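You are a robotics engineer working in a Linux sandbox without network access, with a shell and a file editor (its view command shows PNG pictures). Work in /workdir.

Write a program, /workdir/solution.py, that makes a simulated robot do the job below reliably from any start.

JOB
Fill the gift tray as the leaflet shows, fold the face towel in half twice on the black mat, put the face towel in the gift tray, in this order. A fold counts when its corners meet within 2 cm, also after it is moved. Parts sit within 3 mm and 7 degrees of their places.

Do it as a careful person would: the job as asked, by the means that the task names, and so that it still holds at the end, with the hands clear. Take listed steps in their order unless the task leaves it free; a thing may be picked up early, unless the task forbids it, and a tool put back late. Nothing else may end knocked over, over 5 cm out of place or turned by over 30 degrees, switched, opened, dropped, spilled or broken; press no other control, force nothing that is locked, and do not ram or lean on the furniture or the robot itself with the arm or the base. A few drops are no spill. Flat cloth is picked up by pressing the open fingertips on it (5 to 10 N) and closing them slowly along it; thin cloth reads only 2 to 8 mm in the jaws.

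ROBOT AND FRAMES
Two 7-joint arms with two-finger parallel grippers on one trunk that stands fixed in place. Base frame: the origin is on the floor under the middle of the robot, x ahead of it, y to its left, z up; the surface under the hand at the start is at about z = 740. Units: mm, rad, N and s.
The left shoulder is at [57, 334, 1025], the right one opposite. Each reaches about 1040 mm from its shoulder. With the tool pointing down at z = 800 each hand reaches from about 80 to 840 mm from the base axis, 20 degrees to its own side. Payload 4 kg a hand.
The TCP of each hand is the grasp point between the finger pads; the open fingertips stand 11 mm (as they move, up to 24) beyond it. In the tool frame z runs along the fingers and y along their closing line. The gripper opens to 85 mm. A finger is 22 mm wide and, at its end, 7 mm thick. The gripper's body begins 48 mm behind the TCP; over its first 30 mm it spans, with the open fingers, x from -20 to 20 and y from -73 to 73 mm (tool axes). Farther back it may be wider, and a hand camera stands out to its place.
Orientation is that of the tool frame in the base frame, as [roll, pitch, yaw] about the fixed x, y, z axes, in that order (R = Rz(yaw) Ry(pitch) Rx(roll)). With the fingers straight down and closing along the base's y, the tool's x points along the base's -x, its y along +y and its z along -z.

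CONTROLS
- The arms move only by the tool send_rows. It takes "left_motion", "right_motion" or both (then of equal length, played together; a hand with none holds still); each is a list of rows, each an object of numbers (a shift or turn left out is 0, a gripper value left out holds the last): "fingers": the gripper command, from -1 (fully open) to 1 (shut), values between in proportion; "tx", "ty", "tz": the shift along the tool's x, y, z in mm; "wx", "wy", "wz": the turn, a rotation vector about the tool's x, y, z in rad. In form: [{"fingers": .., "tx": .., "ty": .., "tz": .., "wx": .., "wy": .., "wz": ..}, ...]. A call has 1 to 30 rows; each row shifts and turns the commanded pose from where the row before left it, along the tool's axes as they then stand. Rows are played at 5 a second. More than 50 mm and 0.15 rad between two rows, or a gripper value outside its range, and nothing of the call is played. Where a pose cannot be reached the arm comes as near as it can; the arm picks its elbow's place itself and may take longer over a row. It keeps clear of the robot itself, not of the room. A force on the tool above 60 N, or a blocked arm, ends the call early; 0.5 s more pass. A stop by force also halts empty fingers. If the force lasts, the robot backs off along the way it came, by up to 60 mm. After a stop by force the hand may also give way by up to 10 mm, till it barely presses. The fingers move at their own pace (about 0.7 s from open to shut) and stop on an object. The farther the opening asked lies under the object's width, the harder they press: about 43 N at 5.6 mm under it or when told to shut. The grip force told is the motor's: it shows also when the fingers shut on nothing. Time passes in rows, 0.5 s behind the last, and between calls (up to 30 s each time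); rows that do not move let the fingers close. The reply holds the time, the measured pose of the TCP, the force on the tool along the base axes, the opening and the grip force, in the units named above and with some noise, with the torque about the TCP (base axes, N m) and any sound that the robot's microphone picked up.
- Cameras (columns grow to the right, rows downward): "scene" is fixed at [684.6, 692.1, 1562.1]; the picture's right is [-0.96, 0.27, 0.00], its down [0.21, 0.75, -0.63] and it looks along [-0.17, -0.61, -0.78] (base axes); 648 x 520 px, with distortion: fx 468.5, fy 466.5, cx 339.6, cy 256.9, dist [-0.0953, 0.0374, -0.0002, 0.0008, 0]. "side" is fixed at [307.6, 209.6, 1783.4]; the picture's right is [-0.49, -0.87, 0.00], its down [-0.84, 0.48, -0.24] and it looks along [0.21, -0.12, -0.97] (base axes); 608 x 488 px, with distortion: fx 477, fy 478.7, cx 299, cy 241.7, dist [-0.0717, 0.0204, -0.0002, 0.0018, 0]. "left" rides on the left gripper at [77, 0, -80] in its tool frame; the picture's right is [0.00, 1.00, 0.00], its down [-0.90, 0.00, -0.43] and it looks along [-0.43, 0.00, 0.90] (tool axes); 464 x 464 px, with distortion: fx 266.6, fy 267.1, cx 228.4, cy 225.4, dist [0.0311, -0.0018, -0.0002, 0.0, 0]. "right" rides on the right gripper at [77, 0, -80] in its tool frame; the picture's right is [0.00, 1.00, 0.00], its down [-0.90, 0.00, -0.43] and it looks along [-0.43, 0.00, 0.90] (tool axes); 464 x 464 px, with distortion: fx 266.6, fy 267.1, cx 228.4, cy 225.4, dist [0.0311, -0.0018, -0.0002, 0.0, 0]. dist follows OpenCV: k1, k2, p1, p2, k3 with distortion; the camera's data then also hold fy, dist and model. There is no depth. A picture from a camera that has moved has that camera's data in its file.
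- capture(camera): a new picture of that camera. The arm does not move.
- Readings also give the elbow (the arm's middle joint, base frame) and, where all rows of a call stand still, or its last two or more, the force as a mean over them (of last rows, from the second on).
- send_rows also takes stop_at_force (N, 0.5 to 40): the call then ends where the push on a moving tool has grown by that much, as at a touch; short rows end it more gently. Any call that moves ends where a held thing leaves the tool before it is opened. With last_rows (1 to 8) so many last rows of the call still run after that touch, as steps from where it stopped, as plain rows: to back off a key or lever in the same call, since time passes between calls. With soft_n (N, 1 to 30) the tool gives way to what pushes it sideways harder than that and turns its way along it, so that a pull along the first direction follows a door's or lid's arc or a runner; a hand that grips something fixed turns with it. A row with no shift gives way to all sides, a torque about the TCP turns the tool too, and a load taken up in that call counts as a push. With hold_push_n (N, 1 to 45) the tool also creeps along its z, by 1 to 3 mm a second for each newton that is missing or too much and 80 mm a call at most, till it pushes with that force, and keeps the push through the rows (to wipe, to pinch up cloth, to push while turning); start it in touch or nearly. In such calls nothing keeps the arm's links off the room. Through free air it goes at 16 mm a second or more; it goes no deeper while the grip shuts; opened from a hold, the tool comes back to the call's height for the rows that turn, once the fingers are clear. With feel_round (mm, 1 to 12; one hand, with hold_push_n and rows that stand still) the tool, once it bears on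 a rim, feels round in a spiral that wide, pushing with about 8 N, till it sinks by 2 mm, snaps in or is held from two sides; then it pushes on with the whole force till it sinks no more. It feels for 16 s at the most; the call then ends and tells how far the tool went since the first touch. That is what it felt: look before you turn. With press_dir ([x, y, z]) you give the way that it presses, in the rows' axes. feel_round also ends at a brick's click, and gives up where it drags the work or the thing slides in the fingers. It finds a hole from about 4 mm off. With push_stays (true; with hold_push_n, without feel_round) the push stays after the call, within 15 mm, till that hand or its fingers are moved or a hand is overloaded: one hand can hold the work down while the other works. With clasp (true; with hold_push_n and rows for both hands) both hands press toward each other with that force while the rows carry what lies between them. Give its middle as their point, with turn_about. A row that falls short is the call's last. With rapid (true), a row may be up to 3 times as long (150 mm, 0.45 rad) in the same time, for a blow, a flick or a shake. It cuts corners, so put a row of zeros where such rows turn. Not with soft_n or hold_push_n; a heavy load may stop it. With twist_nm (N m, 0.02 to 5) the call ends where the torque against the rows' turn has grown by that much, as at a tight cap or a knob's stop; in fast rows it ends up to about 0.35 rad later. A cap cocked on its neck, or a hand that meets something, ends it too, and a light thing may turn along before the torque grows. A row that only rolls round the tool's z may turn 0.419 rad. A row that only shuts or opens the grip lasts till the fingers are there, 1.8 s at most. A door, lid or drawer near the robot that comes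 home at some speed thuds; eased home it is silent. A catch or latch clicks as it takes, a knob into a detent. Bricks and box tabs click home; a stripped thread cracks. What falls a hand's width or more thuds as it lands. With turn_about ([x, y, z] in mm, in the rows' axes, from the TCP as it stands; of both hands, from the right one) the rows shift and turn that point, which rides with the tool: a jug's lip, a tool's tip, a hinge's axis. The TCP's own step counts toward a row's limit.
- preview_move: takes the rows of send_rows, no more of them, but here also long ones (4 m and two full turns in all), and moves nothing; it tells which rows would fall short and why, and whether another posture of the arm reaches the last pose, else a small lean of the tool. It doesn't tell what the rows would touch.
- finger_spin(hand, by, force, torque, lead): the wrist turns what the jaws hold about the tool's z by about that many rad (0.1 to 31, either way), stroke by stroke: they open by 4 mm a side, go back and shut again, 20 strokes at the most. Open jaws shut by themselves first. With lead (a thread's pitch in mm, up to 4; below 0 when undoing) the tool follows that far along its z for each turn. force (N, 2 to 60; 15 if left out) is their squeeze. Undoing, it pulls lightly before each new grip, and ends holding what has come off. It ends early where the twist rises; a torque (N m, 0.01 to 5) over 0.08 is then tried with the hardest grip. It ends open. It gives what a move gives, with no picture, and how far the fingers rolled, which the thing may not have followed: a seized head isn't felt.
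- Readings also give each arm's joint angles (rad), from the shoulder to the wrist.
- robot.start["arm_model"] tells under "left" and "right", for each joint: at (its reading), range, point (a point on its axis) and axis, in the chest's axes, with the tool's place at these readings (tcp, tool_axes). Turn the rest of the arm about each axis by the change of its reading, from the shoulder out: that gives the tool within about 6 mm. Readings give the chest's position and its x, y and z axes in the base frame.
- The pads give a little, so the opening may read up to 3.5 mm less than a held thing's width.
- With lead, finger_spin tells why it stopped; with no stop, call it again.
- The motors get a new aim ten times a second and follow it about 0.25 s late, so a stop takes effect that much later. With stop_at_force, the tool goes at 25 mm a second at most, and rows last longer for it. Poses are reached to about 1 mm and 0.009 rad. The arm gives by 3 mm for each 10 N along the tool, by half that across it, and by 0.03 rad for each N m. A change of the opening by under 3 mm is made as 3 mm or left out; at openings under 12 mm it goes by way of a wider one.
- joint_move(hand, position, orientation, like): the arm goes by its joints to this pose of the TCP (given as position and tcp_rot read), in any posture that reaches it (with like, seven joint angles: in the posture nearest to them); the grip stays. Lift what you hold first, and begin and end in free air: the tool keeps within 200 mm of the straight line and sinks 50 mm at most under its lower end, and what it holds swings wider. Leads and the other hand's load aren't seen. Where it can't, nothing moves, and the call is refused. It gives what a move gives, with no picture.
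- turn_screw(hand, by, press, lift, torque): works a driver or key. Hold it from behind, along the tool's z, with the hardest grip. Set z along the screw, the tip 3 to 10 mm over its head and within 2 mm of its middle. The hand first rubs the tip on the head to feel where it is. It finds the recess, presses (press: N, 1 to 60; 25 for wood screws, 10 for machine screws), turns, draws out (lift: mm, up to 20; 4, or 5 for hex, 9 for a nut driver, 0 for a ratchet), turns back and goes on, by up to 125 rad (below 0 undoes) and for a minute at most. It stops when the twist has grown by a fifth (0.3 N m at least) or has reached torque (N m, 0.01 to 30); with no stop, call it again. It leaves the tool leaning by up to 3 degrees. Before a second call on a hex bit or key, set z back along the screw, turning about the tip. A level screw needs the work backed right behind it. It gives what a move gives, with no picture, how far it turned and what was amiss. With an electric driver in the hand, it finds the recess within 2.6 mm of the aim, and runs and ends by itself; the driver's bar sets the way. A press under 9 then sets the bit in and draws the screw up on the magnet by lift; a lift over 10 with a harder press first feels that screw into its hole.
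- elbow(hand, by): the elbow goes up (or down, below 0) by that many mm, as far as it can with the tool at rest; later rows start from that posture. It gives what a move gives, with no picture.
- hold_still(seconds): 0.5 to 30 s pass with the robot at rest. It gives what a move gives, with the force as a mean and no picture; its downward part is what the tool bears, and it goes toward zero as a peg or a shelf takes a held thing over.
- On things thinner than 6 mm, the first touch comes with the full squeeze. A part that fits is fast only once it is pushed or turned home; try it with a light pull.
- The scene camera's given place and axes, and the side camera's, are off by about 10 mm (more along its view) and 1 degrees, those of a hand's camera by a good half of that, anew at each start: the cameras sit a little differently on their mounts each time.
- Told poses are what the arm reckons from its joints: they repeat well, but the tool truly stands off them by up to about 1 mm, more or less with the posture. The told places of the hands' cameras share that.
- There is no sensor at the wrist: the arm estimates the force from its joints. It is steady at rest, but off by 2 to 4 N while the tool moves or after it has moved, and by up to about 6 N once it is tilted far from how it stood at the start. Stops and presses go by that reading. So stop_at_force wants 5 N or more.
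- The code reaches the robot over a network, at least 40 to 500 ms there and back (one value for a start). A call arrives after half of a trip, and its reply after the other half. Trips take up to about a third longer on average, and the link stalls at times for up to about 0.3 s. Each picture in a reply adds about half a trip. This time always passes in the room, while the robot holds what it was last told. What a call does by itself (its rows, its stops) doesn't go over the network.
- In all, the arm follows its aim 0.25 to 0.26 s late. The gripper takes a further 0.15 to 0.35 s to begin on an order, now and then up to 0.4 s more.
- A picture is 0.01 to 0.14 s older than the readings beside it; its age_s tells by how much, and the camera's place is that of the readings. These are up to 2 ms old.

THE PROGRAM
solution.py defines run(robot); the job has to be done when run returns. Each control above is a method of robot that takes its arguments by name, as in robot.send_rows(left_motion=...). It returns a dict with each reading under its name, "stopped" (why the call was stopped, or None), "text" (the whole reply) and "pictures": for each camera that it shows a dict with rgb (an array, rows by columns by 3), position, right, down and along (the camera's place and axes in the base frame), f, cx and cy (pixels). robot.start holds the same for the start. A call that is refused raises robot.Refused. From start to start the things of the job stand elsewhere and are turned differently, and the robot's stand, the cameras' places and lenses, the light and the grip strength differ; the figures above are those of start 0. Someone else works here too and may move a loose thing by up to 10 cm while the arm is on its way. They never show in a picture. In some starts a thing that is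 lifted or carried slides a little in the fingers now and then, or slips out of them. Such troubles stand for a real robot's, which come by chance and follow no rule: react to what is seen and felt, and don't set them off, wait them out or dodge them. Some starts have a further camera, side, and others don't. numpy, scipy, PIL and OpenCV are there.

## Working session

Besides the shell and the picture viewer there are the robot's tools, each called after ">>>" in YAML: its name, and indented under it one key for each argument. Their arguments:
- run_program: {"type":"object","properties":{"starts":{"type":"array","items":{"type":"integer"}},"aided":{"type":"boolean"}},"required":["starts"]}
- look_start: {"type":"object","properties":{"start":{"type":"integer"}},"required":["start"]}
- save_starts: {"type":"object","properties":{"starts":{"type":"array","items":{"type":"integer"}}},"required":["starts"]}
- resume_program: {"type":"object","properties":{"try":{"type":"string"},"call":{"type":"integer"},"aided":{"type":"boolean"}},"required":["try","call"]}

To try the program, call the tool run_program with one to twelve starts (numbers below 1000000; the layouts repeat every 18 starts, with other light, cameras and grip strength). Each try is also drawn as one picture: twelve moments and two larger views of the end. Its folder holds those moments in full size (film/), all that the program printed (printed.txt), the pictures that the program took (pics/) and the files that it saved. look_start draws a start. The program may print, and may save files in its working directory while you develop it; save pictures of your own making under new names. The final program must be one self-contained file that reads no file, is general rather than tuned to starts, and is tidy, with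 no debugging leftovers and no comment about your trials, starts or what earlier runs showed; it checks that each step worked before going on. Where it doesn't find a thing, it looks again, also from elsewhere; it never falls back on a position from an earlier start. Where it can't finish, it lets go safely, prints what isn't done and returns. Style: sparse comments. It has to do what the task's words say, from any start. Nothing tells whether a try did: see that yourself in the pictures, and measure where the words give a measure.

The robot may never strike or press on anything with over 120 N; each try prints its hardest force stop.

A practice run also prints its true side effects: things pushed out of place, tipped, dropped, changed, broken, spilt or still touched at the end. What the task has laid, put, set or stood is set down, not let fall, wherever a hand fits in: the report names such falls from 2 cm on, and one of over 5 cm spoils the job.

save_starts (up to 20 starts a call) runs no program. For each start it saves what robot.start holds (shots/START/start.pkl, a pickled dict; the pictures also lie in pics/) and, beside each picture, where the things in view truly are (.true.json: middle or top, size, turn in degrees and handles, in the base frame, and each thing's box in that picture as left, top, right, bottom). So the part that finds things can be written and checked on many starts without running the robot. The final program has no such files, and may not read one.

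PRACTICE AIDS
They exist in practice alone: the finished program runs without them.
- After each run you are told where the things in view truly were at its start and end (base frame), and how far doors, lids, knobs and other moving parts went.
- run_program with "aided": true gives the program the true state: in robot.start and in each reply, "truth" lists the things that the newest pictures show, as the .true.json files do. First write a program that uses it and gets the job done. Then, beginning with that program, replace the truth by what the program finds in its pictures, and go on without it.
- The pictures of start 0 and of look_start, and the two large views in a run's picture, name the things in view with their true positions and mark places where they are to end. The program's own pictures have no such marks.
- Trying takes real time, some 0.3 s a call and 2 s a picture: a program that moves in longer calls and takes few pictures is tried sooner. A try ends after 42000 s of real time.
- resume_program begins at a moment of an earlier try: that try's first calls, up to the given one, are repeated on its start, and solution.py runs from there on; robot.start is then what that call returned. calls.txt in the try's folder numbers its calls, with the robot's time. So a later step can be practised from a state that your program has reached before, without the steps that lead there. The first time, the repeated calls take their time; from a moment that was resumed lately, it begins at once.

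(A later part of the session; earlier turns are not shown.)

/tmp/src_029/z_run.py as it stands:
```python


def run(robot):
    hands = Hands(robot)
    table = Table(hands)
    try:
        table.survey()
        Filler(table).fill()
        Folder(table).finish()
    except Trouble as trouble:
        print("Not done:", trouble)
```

```bash
cd /workdir && cat src/f_fill.py
```

```text
# ---------------------------------------------------------------- filling the tray

CARRY_Z = 845.0     # of a carried part's lowest point


@dataclass(frozen=True)
class Grip:
    side: str
    hand: np.ndarray
    width: float
    swing: float = 0.0      # the turn about the closing line that stands the part up


def hand_at(place, yaw, lean, sway=0.0):
    """A hand that leans about its closing line and sways across it."""
    return np.r_[place, yaw, lean * heading(yaw) + sway * across(heading(yaw))]


def turned(hand, by, swing=0.0):
    ahead = heading(hand[3])
    return hand_at(hand[:3], hand[3] + by, hand[4:] @ ahead + swing, hand[4:] @ across(ahead))


def cheapest(options):
    return min(options, key=lambda option: option[0], default=(np.inf, None))


class Filler:
    def __init__(self, table):
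        self.table, self.hands = table, table.hands
        self.held = self.spot = None

    def fill(self):
        """Put in the parts that are missing, in the leaflet's order, until all are seen to sit."""
        for _ in range(3):
            for part in PARTS:
                self.put_in(part)
            self.table.check_pockets()
            if len(self.table.filled) == len(PARTS):
                return
        raise Trouble("the parts do not stay in their pockets")

    def put_in(self, part):
        unsure = part in self.table.places and self.table.is_seated(part)
        for _ in range(16):
            if part in self.table.filled:
                return
            try:
                self.advance(part, unsure)
                unsure = not is_upright(self.table.places[part])
            except Trouble as trouble:
                print(f"{part.name}: {trouble}")
                unsure = True
                insist(self.withdraw, part)
        if part not in self.table.filled:
            raise Trouble(f"the {part.name} does not come to sit in its pocket")

    def withdraw(self, part):
        """Bring the hands up after a step has failed, setting down what they still hold."""
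        for side in SIDES:
            hands, here = self.hands, self.hands.pose(side)
            if hands.holds(side):
                self.set_aside(side, part)
            elif here[2] < OVER_Z:
                hands.move({side: at_height(here, OVER_Z)}, step=25)

    def advance(self, part, unsure):
        """Take a part one step nearer to its pocket."""
        table = self.table
        if not unsure:
            table.spot_parts(table.refresh())
        if unsure or part not in table.places:
            table.search(part)
            if table.is_seated(part):
                table.filled.append(part)
                return
        if self.grip_for_pocket(part) is None:
            self.relay(part)
        if (grip := self.grip_for_pocket(part)) is not None:
            self.insert(part, grip)

    # -- choosing a grip

    def cost(self, side, hand, width, part):
        """How awkward a hand's pose is; infinite where it cannot be taken up."""
        if not NEAREST < stretch(side, hand) < REACH:
            return np.inf
        local = gripper_points(width + 20)
        points = to_base(hand, local)
        leeway = np.clip(5 - self.table.border_gap(points, self.table.places.get(part)).min(), 0, 22)
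        gap = min(self.table.gap(points, part, leeway).min(), (points[local[:, 2] > 40, 2] - TABLE_Z).min() - 8)
        roll = SIGN[side] * (hand[3] - azimuth(side, hand))
        return np.inf if gap < 1 else 120 / min(gap, 25) + 15 * leeway + 25 * norm(hand[4:]) ** 2 + 0.6 * abs(roll - 1.2)

    def standing_grips(self, side, part, leans, tips):
        """(cost, grip) for the ways to take a standing part with the fingertips that high up it."""
        q = self.table.places[part]
        ways = [(q[3] + PI / 2, PI, part.box[0]), (q[3], PI, part.box[1])] if part.box else [(0, PI / 12, 2 * part.radius)]
        for (yaw, period, width), lean in product(ways, leans):
            for turn in wrist_yaws(side, q, yaw, period):
                hand = hand_at(to_base(q, (0, 0, tips + tip_length(width))), turn, lean)
                yield self.cost(side, hand, width, part) + 15 * abs(lean), Grip(side, hand, width)

    def fallen_grips(self, side, part):
        """(cost, grip) for the ways to take a fallen part and stand it up, or else only to move it."""
        q = self.table.places[part]
        turn, middle, hull = turn_of(q), part.middle(q), part.hull(q)
        for top in [turn[:, 2], -turn[:, 2], turn[:, 0], -turn[:, 0]] if part.box else [turn[:, 2]]:
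            tilt = np.arccos(np.clip(top[2], -1, 1))
            if part.box and tilt > 1.8:
                continue
            swing = tilt - PI / 2 * (tilt > 2.3)
            point = middle - top * (part.height / 2 - min(0.4 * part.height, 28)) * (tilt < 2.3)
            floor = max(self.table.floor_at(point[:2]), hull[:, 2].min())
            ways = [(swing, swing / 2 + more, 0.0) for more in np.arange(-0.25, 0.26, 0.125)]
            ways += product([0.0], np.arange(-0.75, 0.76, 0.25), [0.0] if part.box else np.arange(-0.5, 0.51, 0.25))
            for yaw, (swing, slant, sway) in product(wrist_yaws(side, middle, angle_of(top), PI / (6 if tilt > 2.9 else 1)), ways):
                sense = np.sign(np.cos(yaw - angle_of(top)) + 1e-6)
                hand = hand_at(point, yaw, -sense * slant, sway)
                width = np.ptp(hull @ turn_of(hand)[:, 1])
                low = to_base(hand, gripper_points(width + 20 * abs(sway)))[:, 2].min()
                hand[:3] = to_base(hand, (0, 0, max(tip_length(width) - 8, (floor + 2 - low) / turn_of(hand)[2, 2])))
                grip = Grip(side, hand, width, sense * swing)
                if (cost := self.cost(side, hand, width, part)) < np.inf:
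                    yield cost + self.placing(part, grip)[0] + 90 * (swing == 0), grip

    def grip_for_pocket(self, part):
        """The right hand's grip, if it can take the part straight from above."""
        q = self.table.places[part]
        if not is_upright(q) or abs(q[2] - TABLE_Z) > 8 or stretch("right", pose(q, OVER_Z)) > REACH - 30:
            return None
        cost, grip = cheapest(option for option in self.standing_grips("right", part, [0.0], part.hold_from)
                              if not part.box or option[1].width == part.box[0])
        return grip if cost < 20 else None

    def free_spot(self, part):
        """Where to stand a part so that both hands can get at it."""
        table = self.table
        spots = Grid(table.mat[:2] + (-165, -300), table.mat[:2] + (130, 260), 12).xy.reshape(-1, 2)
        spots = spots[(np.abs(box_gap(table.mat, MAT_SIZE, spots)) > part.radius + 8)
                      & (box_gap(table.tray, TRAY_SIZE, spots) > 0)]
        room = table.gap(flat(spots, TABLE_Z), part)
        far = np.max([norm(spots - shoulder(side)[:2]) for side in SIDES], 0)
        edge = np.maximum(table.mat[0] - 100 - spots[:, 0], 0)
        return spots[np.argmax(np.minimum(room, 85) - 0.03 * far - np.maximum(far - 640, 0) - 0.1 * edge)]

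    def placing(self, part, grip):
        """(cost, hand's pose) to set a part down at the free spot."""
        spot, options = self.spot, []
        for yaw in wrist_yaws(grip.side, spot, grip.hand[3], PI / 8):
            hand = turned(grip.hand, yaw - grip.hand[3], grip.swing)
            q = carried(self.table.places[part], grip.hand, hand)
            hand[:3] += (part.resting(q, spot, self.table.floor_at(spot)) - q)[:3]
            options.append((self.cost(grip.side, hand, grip.width, part) + abs(yaw - grip.hand[3]), hand))
        return cheapest(options)

    # -- moving a part

    def measure(self, part, grip):
        """Look at a part from the side and then along the grip, and return the grip as it then is."""
        table, side = self.table, grip.side
        before = table.places[part]
        aside = SIGN[side] * (1.4 if SIGN[side] * (grip.hand[3] - azimuth(side, grip.hand)) < 1.4 else -1.4)
        views = table.views_round(side, part.middle(before)[:2], grip.hand[3] + np.array([aside, 0]))
        spins = np.arange(-0.3, 0.31, 0.1) if part.box and is_upright(before) else [0]
        score, q = max((best_shift(views, part, before + [0, 0, 0, spin, 0, 0], 21, 3) for spin in spins),
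                       key=lambda item: item[0])
        if is_upright(q) and abs(q[2] - TABLE_Z) < 4:
            q[2] = table.floor_at(q[:2])
        q, share = max((fit_part(views, part, start) for start in (before, best_shift(views, part, q, 3, 1)[1])),
                       key=lambda item: item[1])
        last = min(best_shift(views[-1:], part, q, 3, 3)[0], best_shift(views, part, q, 3, 3)[0])
        log("measure", side, part.name, score, share, last, q, error(part, q))  #D
        if share < 0.3 or last < 0.12:
            raise Trouble("it is not where it was")
        table.places[part] = q
        shift = part.middle(q) - part.middle(before)
        spin = q[3] - before[3] if is_upright(q) else 0.0
        return replace(grip, hand=turned(grip.hand + np.r_[shift, 0, 0, 0], spin))

    def take(self, part, grip):
        """Close the fingers on a part. It is then noted where it is in the hand."""
        side, hands, q = grip.side, self.hands, self.table.places[part]
        fingers = to_base(grip.hand, gripper_points(grip.width + 20))[:, 2].min()
        over = raised(grip.hand, part.hull(q)[:, 2].max() + 10 - fingers)
        hands.move({side: [at_height(grip.hand, max(OVER_Z, over[2])), over]}, {side: grip.width + 20})
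        if hands.move({side: grip.hand}, step=5, stop_at_force=7):
            raise Trouble("something is in the fingers' way")
        hands.settle(side, grip.hand)
        hands.grip({side: 0})
        log("   took", hands.width(side), hands.read(side, "grip_force"))  #D
        if abs(hands.width(side) - grip.width + 1) > (3.5 if is_upright(q) else 9):
            hands.grip({side: min(grip.width + 25, OPEN)})
            raise Trouble("the fingers did not close on it")
        self.held = carried(q, hands.pose(side), np.zeros(6))
        if not part.box or is_upright(q):
            self.held[1] -= part.middle(self.held)[1]

    def held_pose(self, side):
        return carried(self.held, np.zeros(6), self.hands.pose(side))

    def carry(self, side, part, goal):
        """Lift the held part, take it across and bring it down to the hand's goal."""
        hands = self.hands
        drop = max(-part.hull(carried(self.held, np.zeros(6), q * [0, 0, 0, 1, 1, 1]))[:, 2].min()
                   for q in (hands.pose(side), goal))
        try:
            hands.travel({side: goal}, CARRY_Z + drop)
            test_drop(self, side, part)  #D
        except Slip:
            self.table.places[part] = pose(hands.pose(side), TABLE_Z)
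            raise

    def set_down(self, side, part, goal):
        hands, width = self.hands, self.hands.width(side)
        self.carry(side, part, raised(goal, 22))
        hands.move({side: raised(goal, -12)}, step=3.5, stop_at_force=5)
        log("   down", hands.pose(side) - goal)  #D
        q = self.held_pose(side)
        hands.grip({side: width + 20}, 2)
        hands.move({side: at_height(hands.pose(side), OVER_Z)}, step=25)
        xy = part.middle(q)[:2]
        if part.box and abs(turn_of(q)[2, 1]) < 0.2:
            q = pose(xy, 0, angle_of(turn_of(q)[:, 1]) - PI / 2)
        self.table.places[part] = pose(xy, self.table.floor_at(xy), q[3]) if is_upright(q) else q

    def set_aside(self, side, part):
        self.table.places[part], self.spot = self.held_pose(side), self.free_spot(part)
        goal = self.placing(part, Grip(side, self.hands.pose(side), self.hands.width(side)))[1]
        try:
            self.table.make_room(side, goal)
            self.set_down(side, part, goal)
        except Slip as slip:
            print(f"{part.name}: {slip}")

    def relay(self, part):
        """Stand a part where the right hand can take it from above."""
        self.spot = self.free_spot(part)
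        if is_upright(self.table.places[part]):
            options = [option for side in SIDES for option in
                       self.standing_grips(side, part, np.arange(-0.6, 0.61, 0.1), max(20, part.height - 58))]
        else:
            options = [option for side in SIDES for option in self.fallen_grips(side, part)]
        cost, grip = cheapest(options)
        log("relay", part.name, cost, grip and (grip.side, grip.hand, grip.swing))  #D
        if cost == np.inf:
            raise Trouble("neither hand can get at it")
        self.table.make_room(grip.side, self.spot)
        grip = self.measure(part, grip)
        goal = self.placing(part, grip)[1]
        self.take(part, grip)
        self.set_down(grip.side, part, goal)

    def pocket_yaw(self, part):
        """The hand's yaw over a pocket: jaws across the row, and if it may be, the camera over the empty ones."""
        pocket = self.table.pocket(part)

        def cost(yaw):
            hand = pose(pocket, pocket[2] + part.hold_from + 22, yaw)
            gap = self.table.border_gap(to_base(hand, gripper_points(50))).min()
            return max(25 - gap, 0) + 5 * (np.cos(yaw - pocket[3] - PI / 2) < 0)

        return min(wrist_yaws("right", pocket, pocket[3] + PI / 2, PI), key=cost)

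    def over_pocket(self, part, height):
        """The right hand's pose that holds the part's foot that high over the floor of its pocket."""
        pocket = self.table.pocket(part)
        hand = np.r_[0, 0, 0, self.pocket_yaw(part), pocket[4:]]
        hand[:3] = to_base(pocket, (0, 0, height)) - to_base(hand, self.held[:3])
        return hand

    def aim(self, part):
        """Look at the held part and the tray. False if the tray is not where the hand is."""
        view, q = self.hands.look("right"), self.held_pose("right")
        log("   held", error(part, q))  #D
        hull = part.hull(q)
        before = self.table.pocket(part)
        seen = self.table.follow_tray(view, [np.vstack([hull, hull - (0, 0, 6)])])
        return seen and norm(self.table.pocket(part)[:2] - before[:2]) < 4

    def approach(self, part):
        """Bring the held part just over its pocket."""
        for _ in range(3):
            self.table.make_room("right", self.table.pocket(part))
            self.carry("right", part, self.over_pocket(part, CARRY_Z - self.table.pocket(part)[2]))
            if self.aim(part):
                self.hands.move({"right": self.over_pocket(part, POCKET_DEPTH + 14)}, step=25)
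                return self.hands.settle("right", self.over_pocket(part, POCKET_DEPTH + 10))
            self.table.find_tray_again()
        raise Trouble("the tray does not stay in its place")

    def sink(self, part):
        """Lower the held part until it bears on something, and return its height over the pocket's floor."""
        here, home = self.hands.pose("right"), self.over_pocket(part, 0)
        self.hands.move({"right": at_height(here, home[2] - 7)}, step=3, stop_at_force=6)
        log("   in", self.hands.pose("right") - home, self.hands.read("right", "ft_force"))  #D
        return self.hands.pose("right")[2] - home[2]

    def insert(self, part, grip):
        table, hands = self.table, self.hands
        self.take(part, self.measure(part, grip))
        for feel in (False, True):
            self.approach(part)
            height = self.sink(part)
            if feel and height > 14:
                hands.play({"right": [hands.pose("right")] * 5}, hold_push_n=8, feel_round=4)
                height = self.sink(part)
            if -5 < height <= 14:
                break
        else:
            raise Trouble("it does not go into its pocket")
        hands.grip({"right": grip.width + 14}, 2)
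        hands.move({"right": at_height(hands.pose("right"), OVER_Z)}, step=25)
        table.places[part] = table.pocket(part)
        view = hands.look("right")
        table.follow_tray(view, [part.hull(table.places[part])])
        if not table.sits(part, [view]):
            raise Trouble("it does not sit in its pocket")
        table.filled.append(part)
```

```bash
cd /workdir && cat src/g_cloth.py src/h_towel.py
```

```text
# ---------------------------------------------------------------- the towel in pictures

TOWEL_SHORT, TOWEL_LONG = 250.0, 350.0
CLOTH_Z = 746.0


@dataclass(frozen=True)
class Corner:
    place: np.ndarray
    inward: np.ndarray
    flaw: float     # 0 for a sharp right angle with straight sides, over 4 for a poor one
    angle: float = PI / 2
    held_by: str = None


def towel_image(view):
    """0 to 1: how much of each pixel is towel."""
    yellow, chroma = view.tint(*TOWEL_TINT), view.sat * view.val
    usual = np.median(chroma[yellow > 0.9]) if (yellow > 0.9).any() else 1.0
    not_wood = band(1 - view.rgb[..., 2] / (view.rgb[..., 1] + 1e-3), 0.32, 9, 0.06)
    return band(view.hue, *TOWEL_TINT[:2], 4) * np.minimum(chroma / min(0.8 * usual, 0.3), not_wood)


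class Outline:
    """The towel's outline on the plane at z, counterclockwise, a point to every 2 mm."""

    def __init__(self, view, centre, z=CLOTH_Z):
        self.view, self.z = view, z
        grid = Grid(np.subtract(centre, 400), np.add(centre, 400), 1.6)
        towel, seen = grid.plan([view], towel_image, z)
        contours = cv2.findContours((towel > 0.5).astype(np.uint8), cv2.RETR_EXTERNAL, cv2.CHAIN_APPROX_NONE)[0]
        cells = max(contours, key=cv2.contourArea, default=np.zeros((1, 1, 2), np.int32))
        self.area = cv2.contourArea(cells) * grid.cell ** 2
        if self.area < 2500:
            raise Unseen("it is not to be seen")
        cells = cells[::-1 if cv2.contourArea(cells, True) < 0 else 1, 0]
        ring = gaussian_filter1d(grid.low + cells * grid.cell, 1.2, axis=0, mode="wrap")
        run = np.r_[0, np.cumsum(norm(np.diff(ring, axis=0)))]
        self.points = np.stack([np.interp(np.arange(0, run[-1], 2.0), run, column) for column in ring.T], -1)
        seen = cv2.erode(seen.astype(np.uint8), np.ones((5, 5)))
        self.seen = sample(seen.astype(np.float32), grid.cells(self.points)) > 0.99
        self.centre = self.points.mean(0)

    def corners(self):
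        points, count = self.points, len(self.points)
        back, ahead = (unit(np.roll(points, shift, 0) - points) for shift in (9, -9))
        sharpness = np.where(np.sum(across(ahead) * back, 1) > 0, np.sum(back * ahead, 1), -1)
        found = []
        for i in np.flatnonzero((sharpness == maximum_filter1d(sharpness, 17, mode="wrap")) & (sharpness > -0.75)):
            arms = [(i + sense * np.arange(4, 21)) % count for sense in (-1, 1)]
            if not self.seen[i]:
                continue
            middles = [points[arm].mean(0) for arm in arms]
            ways = [unit(points[arm[9:]].mean(0) - points[arm[:8]].mean(0)) for arm in arms]
            bent = sum(np.std(points[arm] @ across(way)) for arm, way in zip(arms, ways))
            angle = np.arccos(np.clip(ways[0] @ ways[1], -1, 1))
            normals = across(np.array(ways))
            meet = np.linalg.lstsq(normals, np.sum(normals * middles, 1), rcond=0.1)[0]
            blunt = norm(meet - points[i])
            inward = unit(middles[0] + middles[1] - 2 * points[i]) if blunt > 6 else unit(ways[0] + ways[1])
            found.append(Corner(meet if blunt < 6 else points[i] - inward, inward,
                                abs(angle - PI / 2) / 0.17 + bent / 0.7 + max(blunt - 2, 0) / 1.5, angle))
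        return sorted(found, key=lambda corner: corner.flaw)

    def corner_near(self, xy, within):
        near = [corner for corner in self.corners() if norm(corner.place - xy) < within]
        return min(near, key=lambda corner: corner.flaw + norm(corner.place - xy) * 4 / within, default=None)

    def edge_share(self, start, end):
        """How much of the way between two places runs along an edge of the cloth that is in view."""
        way = unit(end - start)
        along, aside = np.arange(40, norm(end - start) - 40, 3.0), np.arange(-16, 16.1, 1.0)
        uv = self.view.project(flat(start + along[:, None, None] * way + aside[:, None] * across(way), self.z + 3))
        shade = gaussian_filter1d(np.log(sample(self.view.rgb, uv).sum(-1) + 0.1), 1.5, axis=0)
        slope = np.abs(shade[:, 3:] - shade[:, :-3])
        seen = sample(self.view.clear, uv).min(1) > 0.99
        total = 0 * slope[0]
        for row in np.minimum(slope[seen] / 0.1, 1):
            total = np.maximum(total, maximum_filter1d(total, 3) - 0.3) + row
        return total.max() / max(seen.sum(), 40)

    def box(self):
        """The four corners of the smallest rectangle round it: near right, far right, far left, near left."""
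        corners = cv2.boxPoints(cv2.minAreaRect(self.points.astype(np.float32))).astype(float)
        return corners[np.argsort(angle_of(corners - corners.mean(0)))]

    def axes(self):
        """The directions of its box, away from the robot and to the left, and its size along them."""
        box = self.box()
        sides = np.array([box[1] - box[0], box[3] - box[0]])
        return unit(sides), norm(sides)

    def reach(self, origin, way, within=12.0):
        """How far the cloth reaches from a place in a direction; NaN if its edge there is not in view."""
        offsets = self.points[self.seen] - origin
        ahead = offsets[np.abs(offsets @ across(way)) < within] @ way
        ahead = ahead[ahead > max(ahead.max(initial=0) - 8, 10)]
        return np.median(ahead) if len(ahead) > 3 else np.nan

    def width(self, origin, way):
        return self.reach(origin, way) + self.reach(origin, -way)

    def square_corner(self, near, ways):
        """Where two edges meet near a place, given the directions in which they face."""
        inside = near - 36 * np.sum(ways, 0)
        misses = np.nan_to_num([self.reach(inside, way, 14) - 36 for way in ways])
        return near + (misses * (np.abs(misses) < 25)) @ np.array(ways)


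# ---------------------------------------------------------------- holding cloth

PINCH_Z = 768.5     # of the TCP, with the fingertips on one layer
HANG_Z = 1190.0
DEPTH = 14.0        # of a pinch from the edge that the jaws close across
INSET = 20.0        # of a pinch from the corner


@dataclass(frozen=True)
class Pinch:
    place: np.ndarray
    ridge: np.ndarray       # the jaws close across this direction
    opening: float = 36.0
    layers: int = 1
    tilt: tuple = (0.0, 0.0)


def corner_pinches(corner):
    """The ways to take a corner: across either of its edges, or across its tip if that is folded."""
    if corner.angle < 1.15:
        return [Pinch(corner.place + 30 * corner.inward, corner.inward, 44.0)]
    ridges = {sense: heading(angle_of(corner.inward) + sense * min(corner.angle, 2.0) / 2) for sense in (1, -1)}
    return [Pinch(corner.place + INSET * ridge - sense * DEPTH * across(ridge), ridge) for sense, ridge in ridges.items()]


class Cloth:
    """Looking at the towel, and taking, moving and letting go of it."""

    def __init__(self, table):
        self.table, self.hands = table, table.hands
        self.trail = {}     # for each hand that holds cloth, the angle from its yaw to where the cloth runs

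    def outline(self, side, z=CLOTH_Z):
        hidden = [part.hull(q) for part, q in self.table.places.items()]
        hidden += [to_base(self.hands.pose(other), gripper_points(10)[:-24]) for other in self.trail if other != side]
        return Outline(self.hands.look(side).without(hidden), self.hands.pose(side)[:2], z)

    def look_past(self, side):
        """A view without the cloth that this hand holds."""
        view = self.hands.look(side)
        towel = cv2.erode((towel_image(view) > 0.3).astype(np.uint8), np.ones((5, 5)))
        view.clear[cv2.dilate(towel, np.ones((13, 13))) > 0] = 0
        return view

    def overview(self, xy, height=1140.0, z=CLOTH_Z, side="left"):
        """The outline from a hand that goes over xy."""
        goal = self.table.outlook(side, xy, height)
        if not self.trail:
            self.table.make_room(side, goal, xy - (0, 100 * SIGN[side]))
        self.hands.travel({side: goal}, OVER_Z, {side: OPEN}, 80)
        outline = self.outline(side, z)
        log("overview", outline.area, outline.box().round().astype(int).tolist(), outline.corners()[:5], towel_truth())  #D
        return outline

    def find(self, xy):
        """The whole outline of the towel, which was last near xy."""
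        mat = self.table.mat[:2]
        for place in (xy, mat - (0, 250), mat + (0, 250), mat + (130, 0), mat - (130, 0)):
            try:
                outline = self.overview(place - (35, 0), side=self.nearer_hand(place))
                if outline.seen.all():
                    return outline
                return self.overview(outline.centre - (35, 0), 1180, side=self.nearer_hand(outline.centre))
            except Unseen:
                continue
        raise Unseen("it is not to be seen")

    def nearer_hand(self, xy):
        return "left" if xy[1] > self.table.mat[1] - 90 else "right"

    def pinch_poses(self, side, pinch):
        """(cost, pose) for each way to make a pinch; the camera is best over the ridge."""
        for yaw in wrist_yaws(side, pinch.place, angle_of(pinch.ridge), PI):
            q = leaned(side, pose(pinch.place, PINCH_Z + self.table.floor_at(pinch.place) - MAT_Z, yaw, pinch.tilt))
            q[:2] -= 22 * q[4:]
            gap = self.table.gap(to_base(q, gripper_points(pinch.opening))).min()
            uneven = abs((q[4:] - pinch.tilt) @ across(pinch.ridge))
            lean = norm(q[4:] - pinch.tilt)
            yield max(8 - gap, 0) + 3 * (heading(yaw) @ pinch.ridge > 0) + 30 * uneven + 40 * lean ** 2, q

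    def pinch_pose(self, side, pinch):
        return cheapest(self.pinch_poses(side, pinch))

    def pinch(self, side, pinch, q=None):
        hands, q = self.hands, self.pinch_pose(side, pinch)[1] if q is None else q
        hands.travel({side: raised(q, 16 + 8 * pinch.layers)}, 880, {side: pinch.opening})
        self.trail[side] = wrap(angle_of(pinch.ridge) - q[3])
        if not hands.move({side: raised(q, -14)}, step=4, stop_at_force=5):
            raise Trouble("the fingers found no towel")
        touch = hands.pose(side)  #D
        hands.grip({side: 0}, int(pinch.opening / 3.6), hold_push_n=7)
        log("   pinch", side, touch[:3], touch[4:], hands.pose(side)[2], "w", hands.width(side), hands.read(side, "grip_force"), "gap", self.table.gap(to_base(q, gripper_points(pinch.opening))).min())  #D
        if hands.width(side) < 1.5:
            raise Trouble("the fingers did not get hold of the towel")

    def corner_pinch(self, side, corner, along):
        """(cost, pinch) for a corner; `along` is the edge to be held, or None."""
        options = []
        for pinch in corner_pinches(corner):
            off = 0 if along is None else np.arccos(np.clip(pinch.ridge @ along, -1, 1))
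            if along is not None and off < 0.25 and corner.angle > 1.15:
                pinch = replace(pinch, ridge=along)
            liked = pinch.ridge @ (0, -SIGN[side])
            options.append((self.pinch_pose(side, pinch)[0] + 40 * off - liked, pinch))
        return cheapest(options)

    def take_corner(self, side, corner, along=None):
        """Look at a corner from close by, and pinch it."""
        q = self.pinch_pose(side, self.corner_pinch(side, corner, along)[1])[1]
        self.hands.travel({side: at_height(q, 880)}, 880, {side: OPEN})
        close = self.outline(side).corner_near(corner.place, 35)
        log("corner", side, corner, close, corner_truth(close or corner))  #D
        if close is None:
            raise Trouble("the towel's corner is not where it was")
        self.pinch(side, self.corner_pinch(side, close, along)[1])
        self.trail[side] = wrap(angle_of(close.inward if along is None else along) - self.hands.pose(side)[3])

    def holding(self, side, xy, z, inward):
        """The pose that holds the cloth at xy with the cloth leaving the fingers in that direction."""
        near = self.hands.pose(side)[3] if len(self.trail) > 1 else azimuth(side, xy) + SIGN[side] * np.mean(WRIST_TURN)
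        q = pose(xy, z, nearest_yaw(side, xy, near + wrap(angle_of(np.asarray(inward, float)) - self.trail[side] - near)))
        while q[2] < OVER_Z and self.table.gap(to_base(leaned(side, q), gripper_points(45))).min() < 5:
            q = raised(q, 5)
        return q

    def both(self, centre, span, z):
        """Poses for both hands side by side, with the cloth running from one to the other."""
        return {side: self.holding(side, np.add(centre, (0, SIGN[side] * span / 2)), z, (0, -SIGN[side]))
                for side in SIDES}

    def span(self):
        return norm(self.hands.pose("left")[:3] - self.hands.pose("right")[:3])

    def move(self, goals, step=30.0, **options):
        touched = self.hands.move(goals, step=step, **options)
        if any(self.hands.width(side) < 1.5 for side in self.trail):
            raise Slip("it slipped out of the fingers")
        return touched

    def sweep(self, stops, step=25.0):
        self.move({side: [stop[side] for stop in stops] for side in stops[0]}, step)

    def release(self, *sides, towards=(0.0, 0.0)):
        """Open the fingers. With `towards` the hands move that way, so that no finger pushes the cloth back."""
        hands = self.hands
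        for side in sides:
            self.trail.pop(side, None)
        shares = np.arange(1, 10) / 9
        hands.play({side: [shifted(hands.pose(side), 24 * share * np.asarray(towards)) for share in shares] for side in sides},
                   {side: hands.width(side) + 40 * shares for side in sides})
        hands.move({side: shifted(raised(hands.pose(side), 36), 20 * np.asarray(towards)) for side in sides}, step=10)
        hands.move({side: raised(hands.pose(side), 80) for side in sides})

    def release_stack(self, side, inward):
        """Let go of several layers: the inner finger pins them down while the outer one moves away."""
        hands = self.hands
        hands.play({side: [hands.pose(side)] * 7}, hold_push_n=7)
        log("   pressed", hands.pose(side), hands.width(side), hands.read(side, "ft_force"))  #D
        del self.trail[side]
        q, widths = hands.pose(side), np.linspace(hands.width(side), 62, 15)
        sense = np.sign(turn_of(q)[:2, 1] @ inward)
        tips = to_base(q, np.stack([0 * widths, sense * widths / 2, -tip_length(widths)], -1))
        hands.play({side: [q + np.r_[tips[0] - tip, 0, 0, 0] for tip in tips[1:]]}, {side: widths[1:]}, hold_push_n=6)
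        hands.move({side: raised(hands.pose(side), 32)}, step=8)
        hands.move({side: raised(hands.pose(side), 80)})

    def let_go(self):
        """After a step has failed: lay down on the mat what the hands still hold, and lift them."""
        hands, centre = self.hands, self.table.mat[:2] + (0, 90)
        for side in [side for side in self.trail if hands.width(side) < 1.5]:
            self.release(side)
        if any(hands.pose(side)[2] > 880 for side in self.trail):
            stops = [(centre + (90, 0), max(hands.pose(side)[2] for side in self.trail)), (centre - (140, 0), PINCH_Z + 28)]
            if len(self.trail) > 1:
                self.sweep([self.both(xy, self.span(), z) for xy, z in stops])
            else:
                side, = self.trail
                self.table.make_room(side, centre)
                self.sweep([{side: self.holding(side, xy, z, (1, 0))} for xy, z in stops])
        if self.trail:
            self.release(*self.trail)


# ---------------------------------------------------------------- spreading the towel out

class Spreader:
    def __init__(self, cloth):
        self.cloth, self.table, self.hands = cloth, cloth.table, cloth.hands
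        self.tried = []

    def right_edge(self):
        """The least y at which the towel and the hands keep clear of the tray."""
        table = self.table
        tray = to_base(table.tray, flat(rectangle(TRAY_SIZE, inset=0)[0]))[:, 1].max()
        parts = max([part.hull(table.pocket(part))[:, 1].max() for part in table.filled], default=-np.inf)
        return max(table.mat[1] - TOWEL_LONG / 2, tray + 24, parts + 44)

    def middle(self):
        return np.array([self.table.mat[0], self.right_edge() + TOWEL_LONG / 2])

    def is_spread(self, outline):
        corners = [outline.corner_near(xy, 22) for xy in outline.box()]
        if any(corner is None for corner in corners):
            return False
        places = np.array([corner.place for corner in corners])
        misses = norm(places - np.roll(places, -1, 0)) - [TOWEL_SHORT, TOWEL_LONG] * 2
        log("   flat?", corners, misses, outline.area / (TOWEL_LONG * TOWEL_SHORT), places.mean(0) - self.middle())  #D
        return (np.abs(misses).max() < 14 and max(corner.flaw for corner in corners) < 9
                and outline.area > 0.96 * TOWEL_LONG * TOWEL_SHORT and abs(outline.axes()[0][0, 1]) < 0.2
                and norm(places.mean(0) - self.middle()) < 55)

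    def spread(self):
        """Bring the towel to lie flat on the mat, a long side towards the robot, and return its outline."""
        for _ in range(8):
            outline = self.cloth.find(self.middle())
            if self.is_spread(outline):
                return outline
            if box_gap(self.table.mat, MAT_SIZE, outline.centre) > 30 or outline.centre[1] < self.right_edge():
                self.fetch(outline)
            elif corners := self.long_side(outline) or self.long_side(self.lay_diagonal(outline)):
                self.lay_flat(corners)
            self.cloth.let_go()
        raise Trouble("it does not come to lie flat")

    def fetch(self, outline):
        """Take the towel anywhere and lift it over the mat."""
        cloth = self.cloth
        places = [xy for xy in Grid(outline.centre - 120, outline.centre + 120, 30).xy.reshape(-1, 2)
                  if cv2.pointPolygonTest(outline.points.astype(np.float32), xy.tolist(), True) > 20]
        pinches = [Pinch(xy, heading(angle), 56.0, 8) for xy in places + [outline.centre] for angle in (0, 0.8, 1.6, 2.4)]
        side, pinch = min(product(SIDES, pinches), key=lambda option: cloth.pinch_pose(*option)[0]
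                          + sum(10 for place in self.tried[-3:] if norm(option[1].place - place) < 20))
        self.tried.append(pinch.place)
        self.table.make_room(side, pinch.place, self.middle())
        cloth.pinch(side, pinch)
        cloth.move({side: at_height(self.hands.pose(side), 1130)}, slack=80)

    def loose_corner(self, outline):
        """The corner that looks most like one of the towel's own, and has not just been tried."""
        def cost(corner):
            again = sum(norm(corner.place - place) < 20 for place in self.tried[-3:])
            return (corner.flaw - norm(corner.place - outline.centre) / 12 + 6 * again
                    + self.cloth.corner_pinch("left", corner, None)[0] / 2)

        corner = min(outline.corners(), key=cost, default=None)
        if corner is None:
            raise Trouble("it shows no corner")
        self.tried.append(corner.place)
        return corner

    def trail_out(self):
        """Hang the towel from the left hand and draw it along the table.

        Returns the corner at its tail, and whether it is long enough to be held by the opposite one.
        """
        cloth, table, way = self.cloth, self.table, unit((-0.35, 1))
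        start = np.array([table.mat[0] + 25, max(self.right_edge() + 10, table.mat[1] - 60)])
        table.make_room("left", start)
        cloth.move({"left": [raised(self.hands.pose("left"), 60), cloth.holding("left", start, HANG_Z, -way)]})
        cloth.move({"left": cloth.holding("left", start + 400 * way, 965, -way)}, 22)
        self.hands.travel({"right": table.outlook("right", start + 70 * way, 960)}, 960, {"right": OPEN}, 80)
        outline = cloth.outline("right")
        tip = outline.points[np.argmin(outline.points @ way)]
        log("tail", tip, (tip - start) @ way, outline.corner_near(tip, 25), towel_truth())  #D
        return outline.corner_near(tip, 25) or Corner(tip, way, 9.0), (tip - start) @ way < 128

    def lay_diagonal(self, outline):
        """Get hold of two opposite corners and lay the towel down between them; the right hand keeps its hold."""
        cloth, table, hands = self.cloth, self.table, self.hands
        corner = self.loose_corner(outline)
        for _ in range(3):
            table.make_room("left", corner.place)
            cloth.take_corner("left", corner)
            corner, opposite = self.trail_out()
            if opposite:
                break
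            cloth.move({"left": at_height(hands.pose("left") - [0, 40, 0, 0, 0, 0], PINCH_Z + 45)}, 22)
            cloth.release("left")
        else:
            raise Trouble("its corners do not come apart")
        cloth.take_corner("right", corner)
        span = np.hypot(TOWEL_LONG, TOWEL_SHORT) - 2 * np.hypot(INSET, DEPTH)
        y = min(self.right_edge() + 34 + span, table.mat[1] + 305) - span / 2
        front, middle, back = (np.array([table.mat[0] + x, y]) for x in (-175, -35, 115))
        cloth.move({"right": raised(hands.pose("right"), 40)})
        cloth.sweep([cloth.both(middle, span - 70, 1010)])
        cloth.move(cloth.both(middle, span, 1010), 4, stop_at_force=6)
        span = cloth.span()
        log("diagonal", span, *[hands.read(side, "ft_force") for side in SIDES], towel_truth(hands))  #D
        cloth.sweep([cloth.both(front, span, 1000), cloth.both(back, span, PINCH_Z + 8)])
        cloth.release("left")
        return cloth.overview(back + (-140, 60), 1060)

    def long_side(self, outline):
        """For each hand a corner of a long side that nothing covers, or None."""
        corners = [corner for corner in outline.corners() if corner.flaw < 14]
        for side, trail in self.cloth.trail.items():
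            q = self.hands.pose(side)
            corners.append(Corner(q[:2] - INSET * heading(q[3] + trail), heading(q[3] + trail), 0.0, held_by=side))
        options = []
        for left, right in permutations(corners, 2):
            way = left.place - right.place
            off = abs(norm(way) - TOWEL_LONG + 20 * bool(right.held_by))
            if way[1] > 150 and off < (45 if right.held_by else 28):
                share = outline.edge_share(left.place, right.place)
                log("   side", left, right, off, share)  #D
                if share > 0.7:
                    options.append(((left.flaw + right.flaw) / 60 + off / 150 - share, {"left": left, "right": right}))
        return cheapest(options)[1]

    def lay_flat(self, corners):
        """Take a long side by its corners and draw the towel out on the mat towards the robot."""
        cloth, hands, middle = self.cloth, self.hands, self.middle()
        if "right" in cloth.trail and not corners["right"].held_by:
            cloth.release("right")
        for side in SIDES:
            if side not in cloth.trail:
                cloth.take_corner(side, corners[side], unit(corners[OTHER[side]].place - corners[side].place))
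        cloth.move({side: raised(hands.pose(side), 50) for side in SIDES})
        cloth.sweep([cloth.both(middle + (100, 0), 280, 1050)])
        cloth.move(cloth.both(middle + (100, 0), TOWEL_LONG - 2 * INSET + 2, 1050), 4, stop_at_force=6)
        span = cloth.span()
        log("edge", span, *[hands.read(side, "ft_force") for side in SIDES], towel_truth(hands))  #D
        cloth.sweep([cloth.both(middle + (x, 0), span, z) for x, z in ((165, 1010), (-85, 800), (-115, PINCH_Z + 5))])
        cloth.release(*SIDES)
```

```bash
cd /workdir && cat src/i_fold.py src/z_run.py dev/x_cycle.py dev/debug.py dev/mk.sh
```

```text
# ---------------------------------------------------------------- folding the towel

HELD_WIDTH = {"left": 130.0, "right": 126.5}    # folded once, as each hand sees it while it holds the edge
LEAD = 10.0         # of the upper layer in the first fold: half of what the inner layers gain in the second
UNROLL = 41.0       # how far beyond the fingers a held edge comes to lie
PINCH_LINE = 52.0   # of the second fold's pinch, from the open side
# After each fold, the lengths and widths that the towel has if its corners meet.
FOLDED_SIZE = {1: ((345, 372), (118, 134)), 2: ((170, 195), (118, 137))}
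CARRY = {"line": 36.0, "depth": 22.0, "opening": 60.0, "tilt": 0.28, "swing": -0.09, "push": 7}


def arc(start, end, height):
    return [raised(start + (end - start) * (1 - np.cos(angle)) / 2, height * np.sin(angle))
            for angle in np.linspace(0.5, PI, 8)]


class Folder:
    def __init__(self, table):
        self.table, self.hands, self.cloth = table, table.hands, Cloth(table)
        self.spreader = Spreader(self.cloth)
        self.folds, self.place = 0, None

    def finish(self):
        self.table.refresh()
        self.table.cloth = np.zeros((0, 2))
        for _ in range(30):
            try:
                if self.advance():
                    return
            except Trouble as trouble:
                print("face towel:", trouble)
                insist(self.cloth.let_go)
        raise Trouble("the face towel does not come to lie folded in the tray")

    def advance(self):
        """Take the towel one step on. True once it lies folded in the tray."""
        if self.folds == 0:
            return self.first_fold(self.spreader.spread())
        if self.folds == 1:
            return self.second_fold(self.inspect("left"))
        self.table.find_tray_again()
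        packet = self.inspect("right")
        if box_gap(self.table.tray, TRAY_SIZE, packet.centre) > 0:
            return self.put_in_tray(packet)
        log("   out of bay", box_gap(self.bay(), BAY_SIZE, packet.points).max(), to_local(self.bay(), flat(packet.box(), 750))[:, :2].round().tolist())  #D
        if box_gap(self.bay(), BAY_SIZE, packet.points).max() > 12:
            self.folds = 0
            raise Trouble("it hangs over the tray's rim")
        return True

    def bay(self):
        return np.r_[to_base(self.table.tray, (BAY_X, 0, -BAY_DEPTH)), self.table.tray[3:]]

    def inspect(self, side):
        """The towel's outline, if it is as it should be after the folds made so far."""
        folds, self.folds = self.folds, 0
        for _ in range(2):
            outline = self.cloth.overview(self.place + (40, 0), 1010, 742 + 8 * folds, side)
            near, self.place = norm(outline.centre - self.place) < 40, outline.centre
            if near and outline.seen.all():
                break
        ways, size = outline.axes()
        short, long = ways[np.argsort(size)]
        length = outline.width(outline.centre, long)
        widths = [outline.width(outline.centre + end * (length / 2 - 35) * long, short) for end in (-1, 1)]
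        log(("", "STRIP", "PACKET")[folds], size, length, np.array(widths), outline.area / np.prod(size), layers(folds, outline))  #D
        (shortest, longest), (narrowest, widest) = FOLDED_SIZE[folds]
        if not (shortest < length < longest and all(narrowest < width < widest for width in widths)
                and outline.area > 0.87 * np.prod(size)):
            raise Trouble("its corners do not meet")
        self.folds = folds
        return outline

    def creep(self, sides, back, miss_of):
        """Bring the held edge on until it is where it belongs, or comes no nearer."""
        misses = np.nan_to_num([miss_of(side) for side in sides])
        for _ in range(3):
            log("   creep", misses, *[self.hands.pose(side)[:2] for side in sides], towel_truth())  #D
            if misses.max() < 3.5:
                return
            here = {side: self.hands.pose(side) for side in sides}
            there = {side: shifted(here[side], -miss * back) for side, miss in zip(sides, np.clip(misses, 0, 30))}
            self.cloth.sweep([{side: raised((here[side] + there[side]) / 2, 16) for side in sides}, there], 8)
            seen = np.array([miss_of(side) for side in sides])
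            misses = np.where(np.isnan(seen), misses / 2, seen * (seen < 0.7 * misses))

    def first_fold(self, outline):
        """Bring the far corners onto the near ones."""
        cloth, hands = self.cloth, self.hands
        (back, left), _ = outline.axes()
        note_order()  #D
        for side, xy in zip(SIDES, outline.box()[[2, 1]]):
            cloth.take_corner(side, outline.corner_near(xy, 22), -SIGN[side] * left)
        left = unit(hands.pose("left")[:2] - hands.pose("right")[:2])
        back = -across(left)
        taut = {side: shifted(at_height(hands.pose(side), PINCH_Z + 13), 10 * back) for side in SIDES}
        cloth.move(taut, 8)
        cloth.move({side: arc(q, shifted(q, (UNROLL + 42 - TOWEL_SHORT) * back - LEAD * left), 78) for side, q in taut.items()}, 15)

        def miss(side):
            line = hands.pose(side)[:2] - 18 * SIGN[side] * left
            return 2 * (cloth.outline(side, self.table.floor_at(line) + 4).width(line, back) - HELD_WIDTH[side])

        self.creep(SIDES, back, miss)
        self.folds, self.place = 1, (hands.pose("left")[:2] + hands.pose("right")[:2]) / 2 + 25 * back
        log("folding", hands.pose("left")[:3], hands.pose("right")[:3])  #D
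        cloth.release(*SIDES)

    def second_fold(self, strip):
        """Bring the left end onto the right one."""
        cloth, hands = self.cloth, self.hands
        (back, left), _ = strip.axes()
        lower, upper = (strip.square_corner(xy, (way, -back)) for xy, way in zip(strip.box()[[0, 3]], (-left, left)))
        cloth.pinch("left", Pinch(upper + PINCH_LINE * back - 16 * left, -back, 44.0, 2, -0.1 * left))
        log("   ends", lower, upper, towel_truth())  #D

        # Drawing it a little to the left leaves room for a hand between it and the gifts.
        room = min(part.gap(q, flat(lower + 40 * back + 14 * left, q[2] + 20)) for part, q in self.table.places.items())
        pull = np.clip(80 - room, 4, 30) * left
        start, lower = shifted(raised(hands.pose("left"), 8), pull), lower + 14 * left + pull

        def path():
            return arc(start, pose(lower + PINCH_LINE * back + (UNROLL + 13) * left, PINCH_Z + 26, start[3]), 108)

        def miss(side):
            return cloth.outline(side, 749).reach(hands.pose(side)[:2] - 20 * heading(start[3]), -left) - UNROLL - 5

        self.folds = 0
        cloth.move({"left": [start] + path()[:5]}, 18)
        guess = lower  #D
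        lower = cloth.outline("left").square_corner(lower, (-left, -back))
        log("   lower corner", guess, lower, towel_truth())  #D
        cloth.move({"left": path()[5:]}, 15)
        self.creep(["left"], left, miss)
        log("folding", hands.pose("left")[:3])  #D
        self.folds, self.place = 2, hands.pose("left")[:2] + 50 * left + 12 * back
        cloth.release("left", towards=-left)

    def over_bay(self, turn, ahead=0.0, height=0.0, tilt=0.0):
        """The right hand's pose over where the towel's corners are to lie, turned by `turn` from the tray."""
        bay = self.bay()
        way = bay[3] + CARRY["swing"]
        place = to_base(bay, (-50, 24, height + 32))
        near = azimuth("right", bay) - np.mean(WRIST_TURN)
        return pose(place[:2] + ahead * heading(way), place[2], near + wrap(way + turn - near), tilt * heading(way))

    def put_in_tray(self, packet):
        """Take the towel by its four corners and lay it in the bay, the closed end towards the gifts."""
        cloth, hands, table = self.cloth, self.hands, self.table
        (back, left), _ = packet.axes()
        corner = packet.square_corner(packet.box()[0], (-left, -back))
        pinch = Pinch(corner + CARRY["line"] * back + CARRY["depth"] * left, -back, CARRY["opening"], 4, CARRY["tilt"] * left)

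        def awkward(q):
            laid = self.over_bay(q[3] - angle_of(left))
            roll = abs(laid[3] - azimuth("right", laid) + np.mean(WRIST_TURN))
            return 100 * max(roll - 2.3, 0) + max(8 - table.border_gap(to_base(laid, gripper_points(60))).min(), 0)

        q = cheapest((cost + awkward(q), q) for cost, q in cloth.pinch_poses("right", pinch))[1]
        self.folds, turn = 0, q[3] - angle_of(left)
        cloth.pinch("right", pinch, q)
        log("   pinched", towel_truth(hands) and layers())  #D
        start = hands.pose("right")
        cloth.move({"right": [shifted(raised(start, 136 * np.sin(angle)), 95 * (1 - np.cos(angle)) * left)
                              for angle in (0.4, 0.8, 1.2)] + [shifted(raised(start, 260), 110 * left)]}, 20)
        for stop in ((110, 260, 0.2), (30, 300), (-50, 300)):
            cloth.move({"right": self.over_bay(turn, *stop)}, 25, slack=80)
            if table.follow_tray(cloth.look_past("right"), least_share=0.48):
                break
        else:
            raise Trouble("the tray is not where it was")
        log("   hanging", hands.width("right"), layers())  #D
        way = ((110, 260, 0.2), (134, 158, 0.2), (95, 124, 0.2), (52, 82, 0.2), (14, 40, 0.05), (0, 18, 0.05))
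        cloth.move({"right": [self.over_bay(turn, *stop) for stop in way]}, 14)
        cloth.move({"right": self.over_bay(turn, 0, -12, 0.05)}, 4, stop_at_force=5)
        log("   laid", hands.pose("right") - self.over_bay(turn), hands.width("right"), towel_truth(hands) and layers())  #D
        cloth.release_stack("right", heading(self.bay()[3]))
        self.folds, self.place = 2, self.bay()[:2]


def run(robot):
    table = Table(Hands(robot))
    filler, folder = Filler(table), Folder(table)
    steps = [("find the mat and the gift tray", table.survey),
             ("fill the gift tray", filler.fill),
             ("fold the face towel twice and put it in the gift tray", folder.finish),
             ("see that the gifts still sit in their pockets", filler.fill)]
    for done, (_, step) in enumerate(steps):
        try:
            step()
        except Trouble as trouble:
            print(f"Stopped: {trouble}. Not done: {'; '.join(name for name, _ in steps[done:])}.")
            return
    print("Done.")

import os as _os
START = int(_os.getcwd().split("start")[-1]) if "start" in _os.getcwd() else 0
VARIANTS = [{}]
BASE = dict(CARRY)
CYCLES, CAP = 4, 1300


def _finish(self):
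    self.table.refresh()
    self.table.cloth = np.zeros((0, 2))
    t0, cycle = _D["t"], 0
    while cycle < CYCLES and (_D["t"] < t0 + CAP or self.folds) and _D["t"] < t0 + CAP + 300:
        CARRY.update(BASE | VARIANTS[(START + cycle) % len(VARIANTS)])
        try:
            if self.advance():
                log("DONE variant", (START + cycle) % len(VARIANTS))
                if cycle == 0:
                    self.table.check_pockets()
                    log("POCKETS", len(self.table.filled))
                cycle, self.folds = cycle + 1, 0
        except Trouble as trouble:
            print("face towel:", trouble)
            insist(self.cloth.let_go)


Folder.finish = _finish

# ---- development logging
import time as _time, json as _json
np.set_printoptions(precision=2, suppress=True, linewidth=250)
_D = {"truth": {}, "t": 0, "n": 0, "f": None, "t0": _time.time()}


def log(*a):
    if _D["f"] is None:
        _D["f"] = open("log.txt", "w") if not _D.get("offline") else __import__("sys").stdout
    print(f"{_D['t']:6.1f}", *[round(float(x), 2) if isinstance(x, (float, np.floating)) else x for x in a], file=_D["f"], flush=True)


def _take_truth(reply):
    _D["t"] = reply.get("t", _D["t"])
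    for t in reply.get("truth", []) or []:
        _D["truth"][t["name"] + ("_top" if "top" in t else "")] = t


def log_call(hands, paths, k, options):
    r = hands.readings
    _D["n"] += 1
    _take_truth(r)
    with open("moves.txt", "a") as f:
        for s, p in paths.items():
            print(_D["n"], r["t"], s, hands.pose(s), "miss", hands.pose(s) - p[k], "w", r[s + "_grip_width"], r[s + "_grip_force"], "F", r[s + "_ft_force"], "j7", r[s + "_joint angles"][6], options, (r["stopped"] or "")[:90], file=f)
    if r["stopped"] and "as was asked" not in r["stopped"]:
        log("STOP", r["stopped"][:200])
    for l in r["text"].split("\n"):
        if any(w in l.lower() for w in ("sound", "thud", "fell short", "short", "click")):
            log("TEXT", l[:250])


def log_capture(hands, side, reply):
    _D["n"] += 1
    _take_truth(reply)
    with open("shots.jsonl", "a") as f:
        print(_json.dumps({"n": _D["n"], "t": _D["t"], "side": side, "mount": hands.mount[side].tolist(), "hand": hands.pose(side).tolist(), "width": hands.width(side), "truth": _D["truth"]}), file=f)


def error(part, q):
    t = _D["truth"].get(part.name)
    if t is None or q is None:
        return ""
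    e = to_base(q, (0, 0, part.height / 2)) - t["centre"]
    return f"err {e.round(1)} tilt {t['tilt']}" + (f" dyaw {np.rad2deg(wrap(q[3] - np.deg2rad(t['yaw']) - PI / 2, PI)):.1f}" if part.box else "")


_print = print
def print(*a, **k):
    if "file" not in k:
        log("PRINT", *a)
    _print(*a, **k)


def tray_error(q):
    T = _D["truth"]
    if "gift tray" not in T or q is None:
        return ""
    t = T["gift tray"]
    return f"err {(q[:3] - t['centre'] - [0, 0, 15]).round(1)} {np.rad2deg(wrap(q[3] - np.deg2rad(t['yaw']) - PI / 2, PI)):.1f}"


def in_hand(view, part, q, hand):
    f, share = fit_part([view], part, q, (0.5, 0.5, 4, 0.01, 0.01, 0.01))
    return to_local(hand, f[:3]) - to_local(hand, q[:3]), share, error(part, q)


def test_drop(filler, side, part):
    pass


def towel_truth(hands=None):
    if hands is not None:
        r = hands.robot.capture(camera="scene")
        _take_truth(r)
        with open("shots.jsonl", "a") as f:
            print(_json.dumps({"n": 0, "t": _D["t"], "side": "scene", "mount": [0] * 6, "hand": [0] * 6, "width": 85, "truth": _D["truth"]}), file=f)
    t = _D["truth"].get("face towel")
    if t is None:
        return ""
    c = np.array(t["own_corners"])
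    return f"TRUE {c.astype(int).tolist()} open {t['lies_open']} top {t['top_z']} sides {norm(c - np.roll(c, -1, 0)).round().astype(int).tolist()}".replace(", ", ",")


def corner_truth(corner):
    t = _D["truth"].get("face towel")
    if t is None:
        return ""
    c = np.array(t["own_corners"])
    i = norm(c[:, :2] - corner.place).argmin()
    return f"nearest {'ABCD'[i]} off {(corner.place - c[i, :2]).round()} z {c[i, 2]}"


Corner.__repr__ = lambda c: f"<{c.place[0]:.0f},{c.place[1]:.0f} @{np.rad2deg(angle_of(c.inward)):.0f} f{c.flaw:.1f}>"


def side_look(towel, side, xy, yaw, z=850, lean=0.6):
    """dev: an oblique picture of the cloth at xy"""
    q = hand_at(np.r_[np.asarray(xy) - 150 * heading(yaw), z], nearest_yaw(side, xy, yaw), lean)
    towel.hands.travel({side: q}, 900, {side: OPEN}, 80)
    towel.hands.look(side)
    towel.hands.move({side: at_height(q, 950) * [1, 1, 1, 1, 0, 0]}, slack=80)


def fold_truth():
    t = _D["truth"].get("face towel")
    if t is None:
        return ""
    c = np.array(t["own_corners"])
    d = norm(c[:, None, :2] - c[None, :, :2])
    return f"AB {d[0,1]:.0f} CD {d[2,3]:.0f} AD {d[0,3]:.0f} BC {d[1,2]:.0f} AC {d[0,2]:.0f} BD {d[1,3]:.0f} B-A {(c[1]-c[0]).astype(int)} C-D {(c[2]-c[3]).astype(int)} D-A {(c[3]-c[0]).astype(int)}"


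def layers(folds=None, outline=None):
    """dev: corners relative to the bottom layer's, bottom to top, in the packet's axes (back, left)"""
    t = _D["truth"].get("face towel")
    if t is None:
        return ""
    c = np.array(t["own_corners"])
    if folds == 1 or "order" not in _D:
        order = _D.get("flat_order", [0, 1, 2, 3])
        _D["order"] = order
    c = c[_D["order"]]
    axes = np.eye(2)
    if outline is not None:
        ways, size = outline.axes()
        left = ways[size.argmax()]
        left = left * np.sign((outline.centre - c[0, :2]) @ left)
        axes = np.array([-across(left), left])
    rel = lambda p, o: "(%d %d %d)" % tuple(np.round(np.r_[axes @ (p - o)[:2], (p - o)[2]]))
    if folds == 1:
        return f"R {rel(c[1], c[0])} L {rel(c[2], c[3])}"
    d = norm(c[:, None, :2] - c[None, :, :2])
    return f"{c[0].astype(int)} " + " ".join(rel(p, c[0]) for p in c[1:]) + f" MAX {d.max():.0f}"


def note_order():
    t = _D["truth"].get("face towel")
    if t is not None:
        c = np.array(t["own_corners"])[:, :2]
        _D["flat_order"] = list(np.argsort(angle_of(c - c.mean(0))))
#!/bin/bash
# mk.sh [extra files]: development build;  mk.sh final: clean build
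cd /workdir
if [ "$1" = final ]; then cat src/*.py | grep -v '#D$' > solution.py; else cat src/*.py dev/debug.py "$@" > solution.py; fi
python -m py_compile solution.py && rm -rf __pycache__
```

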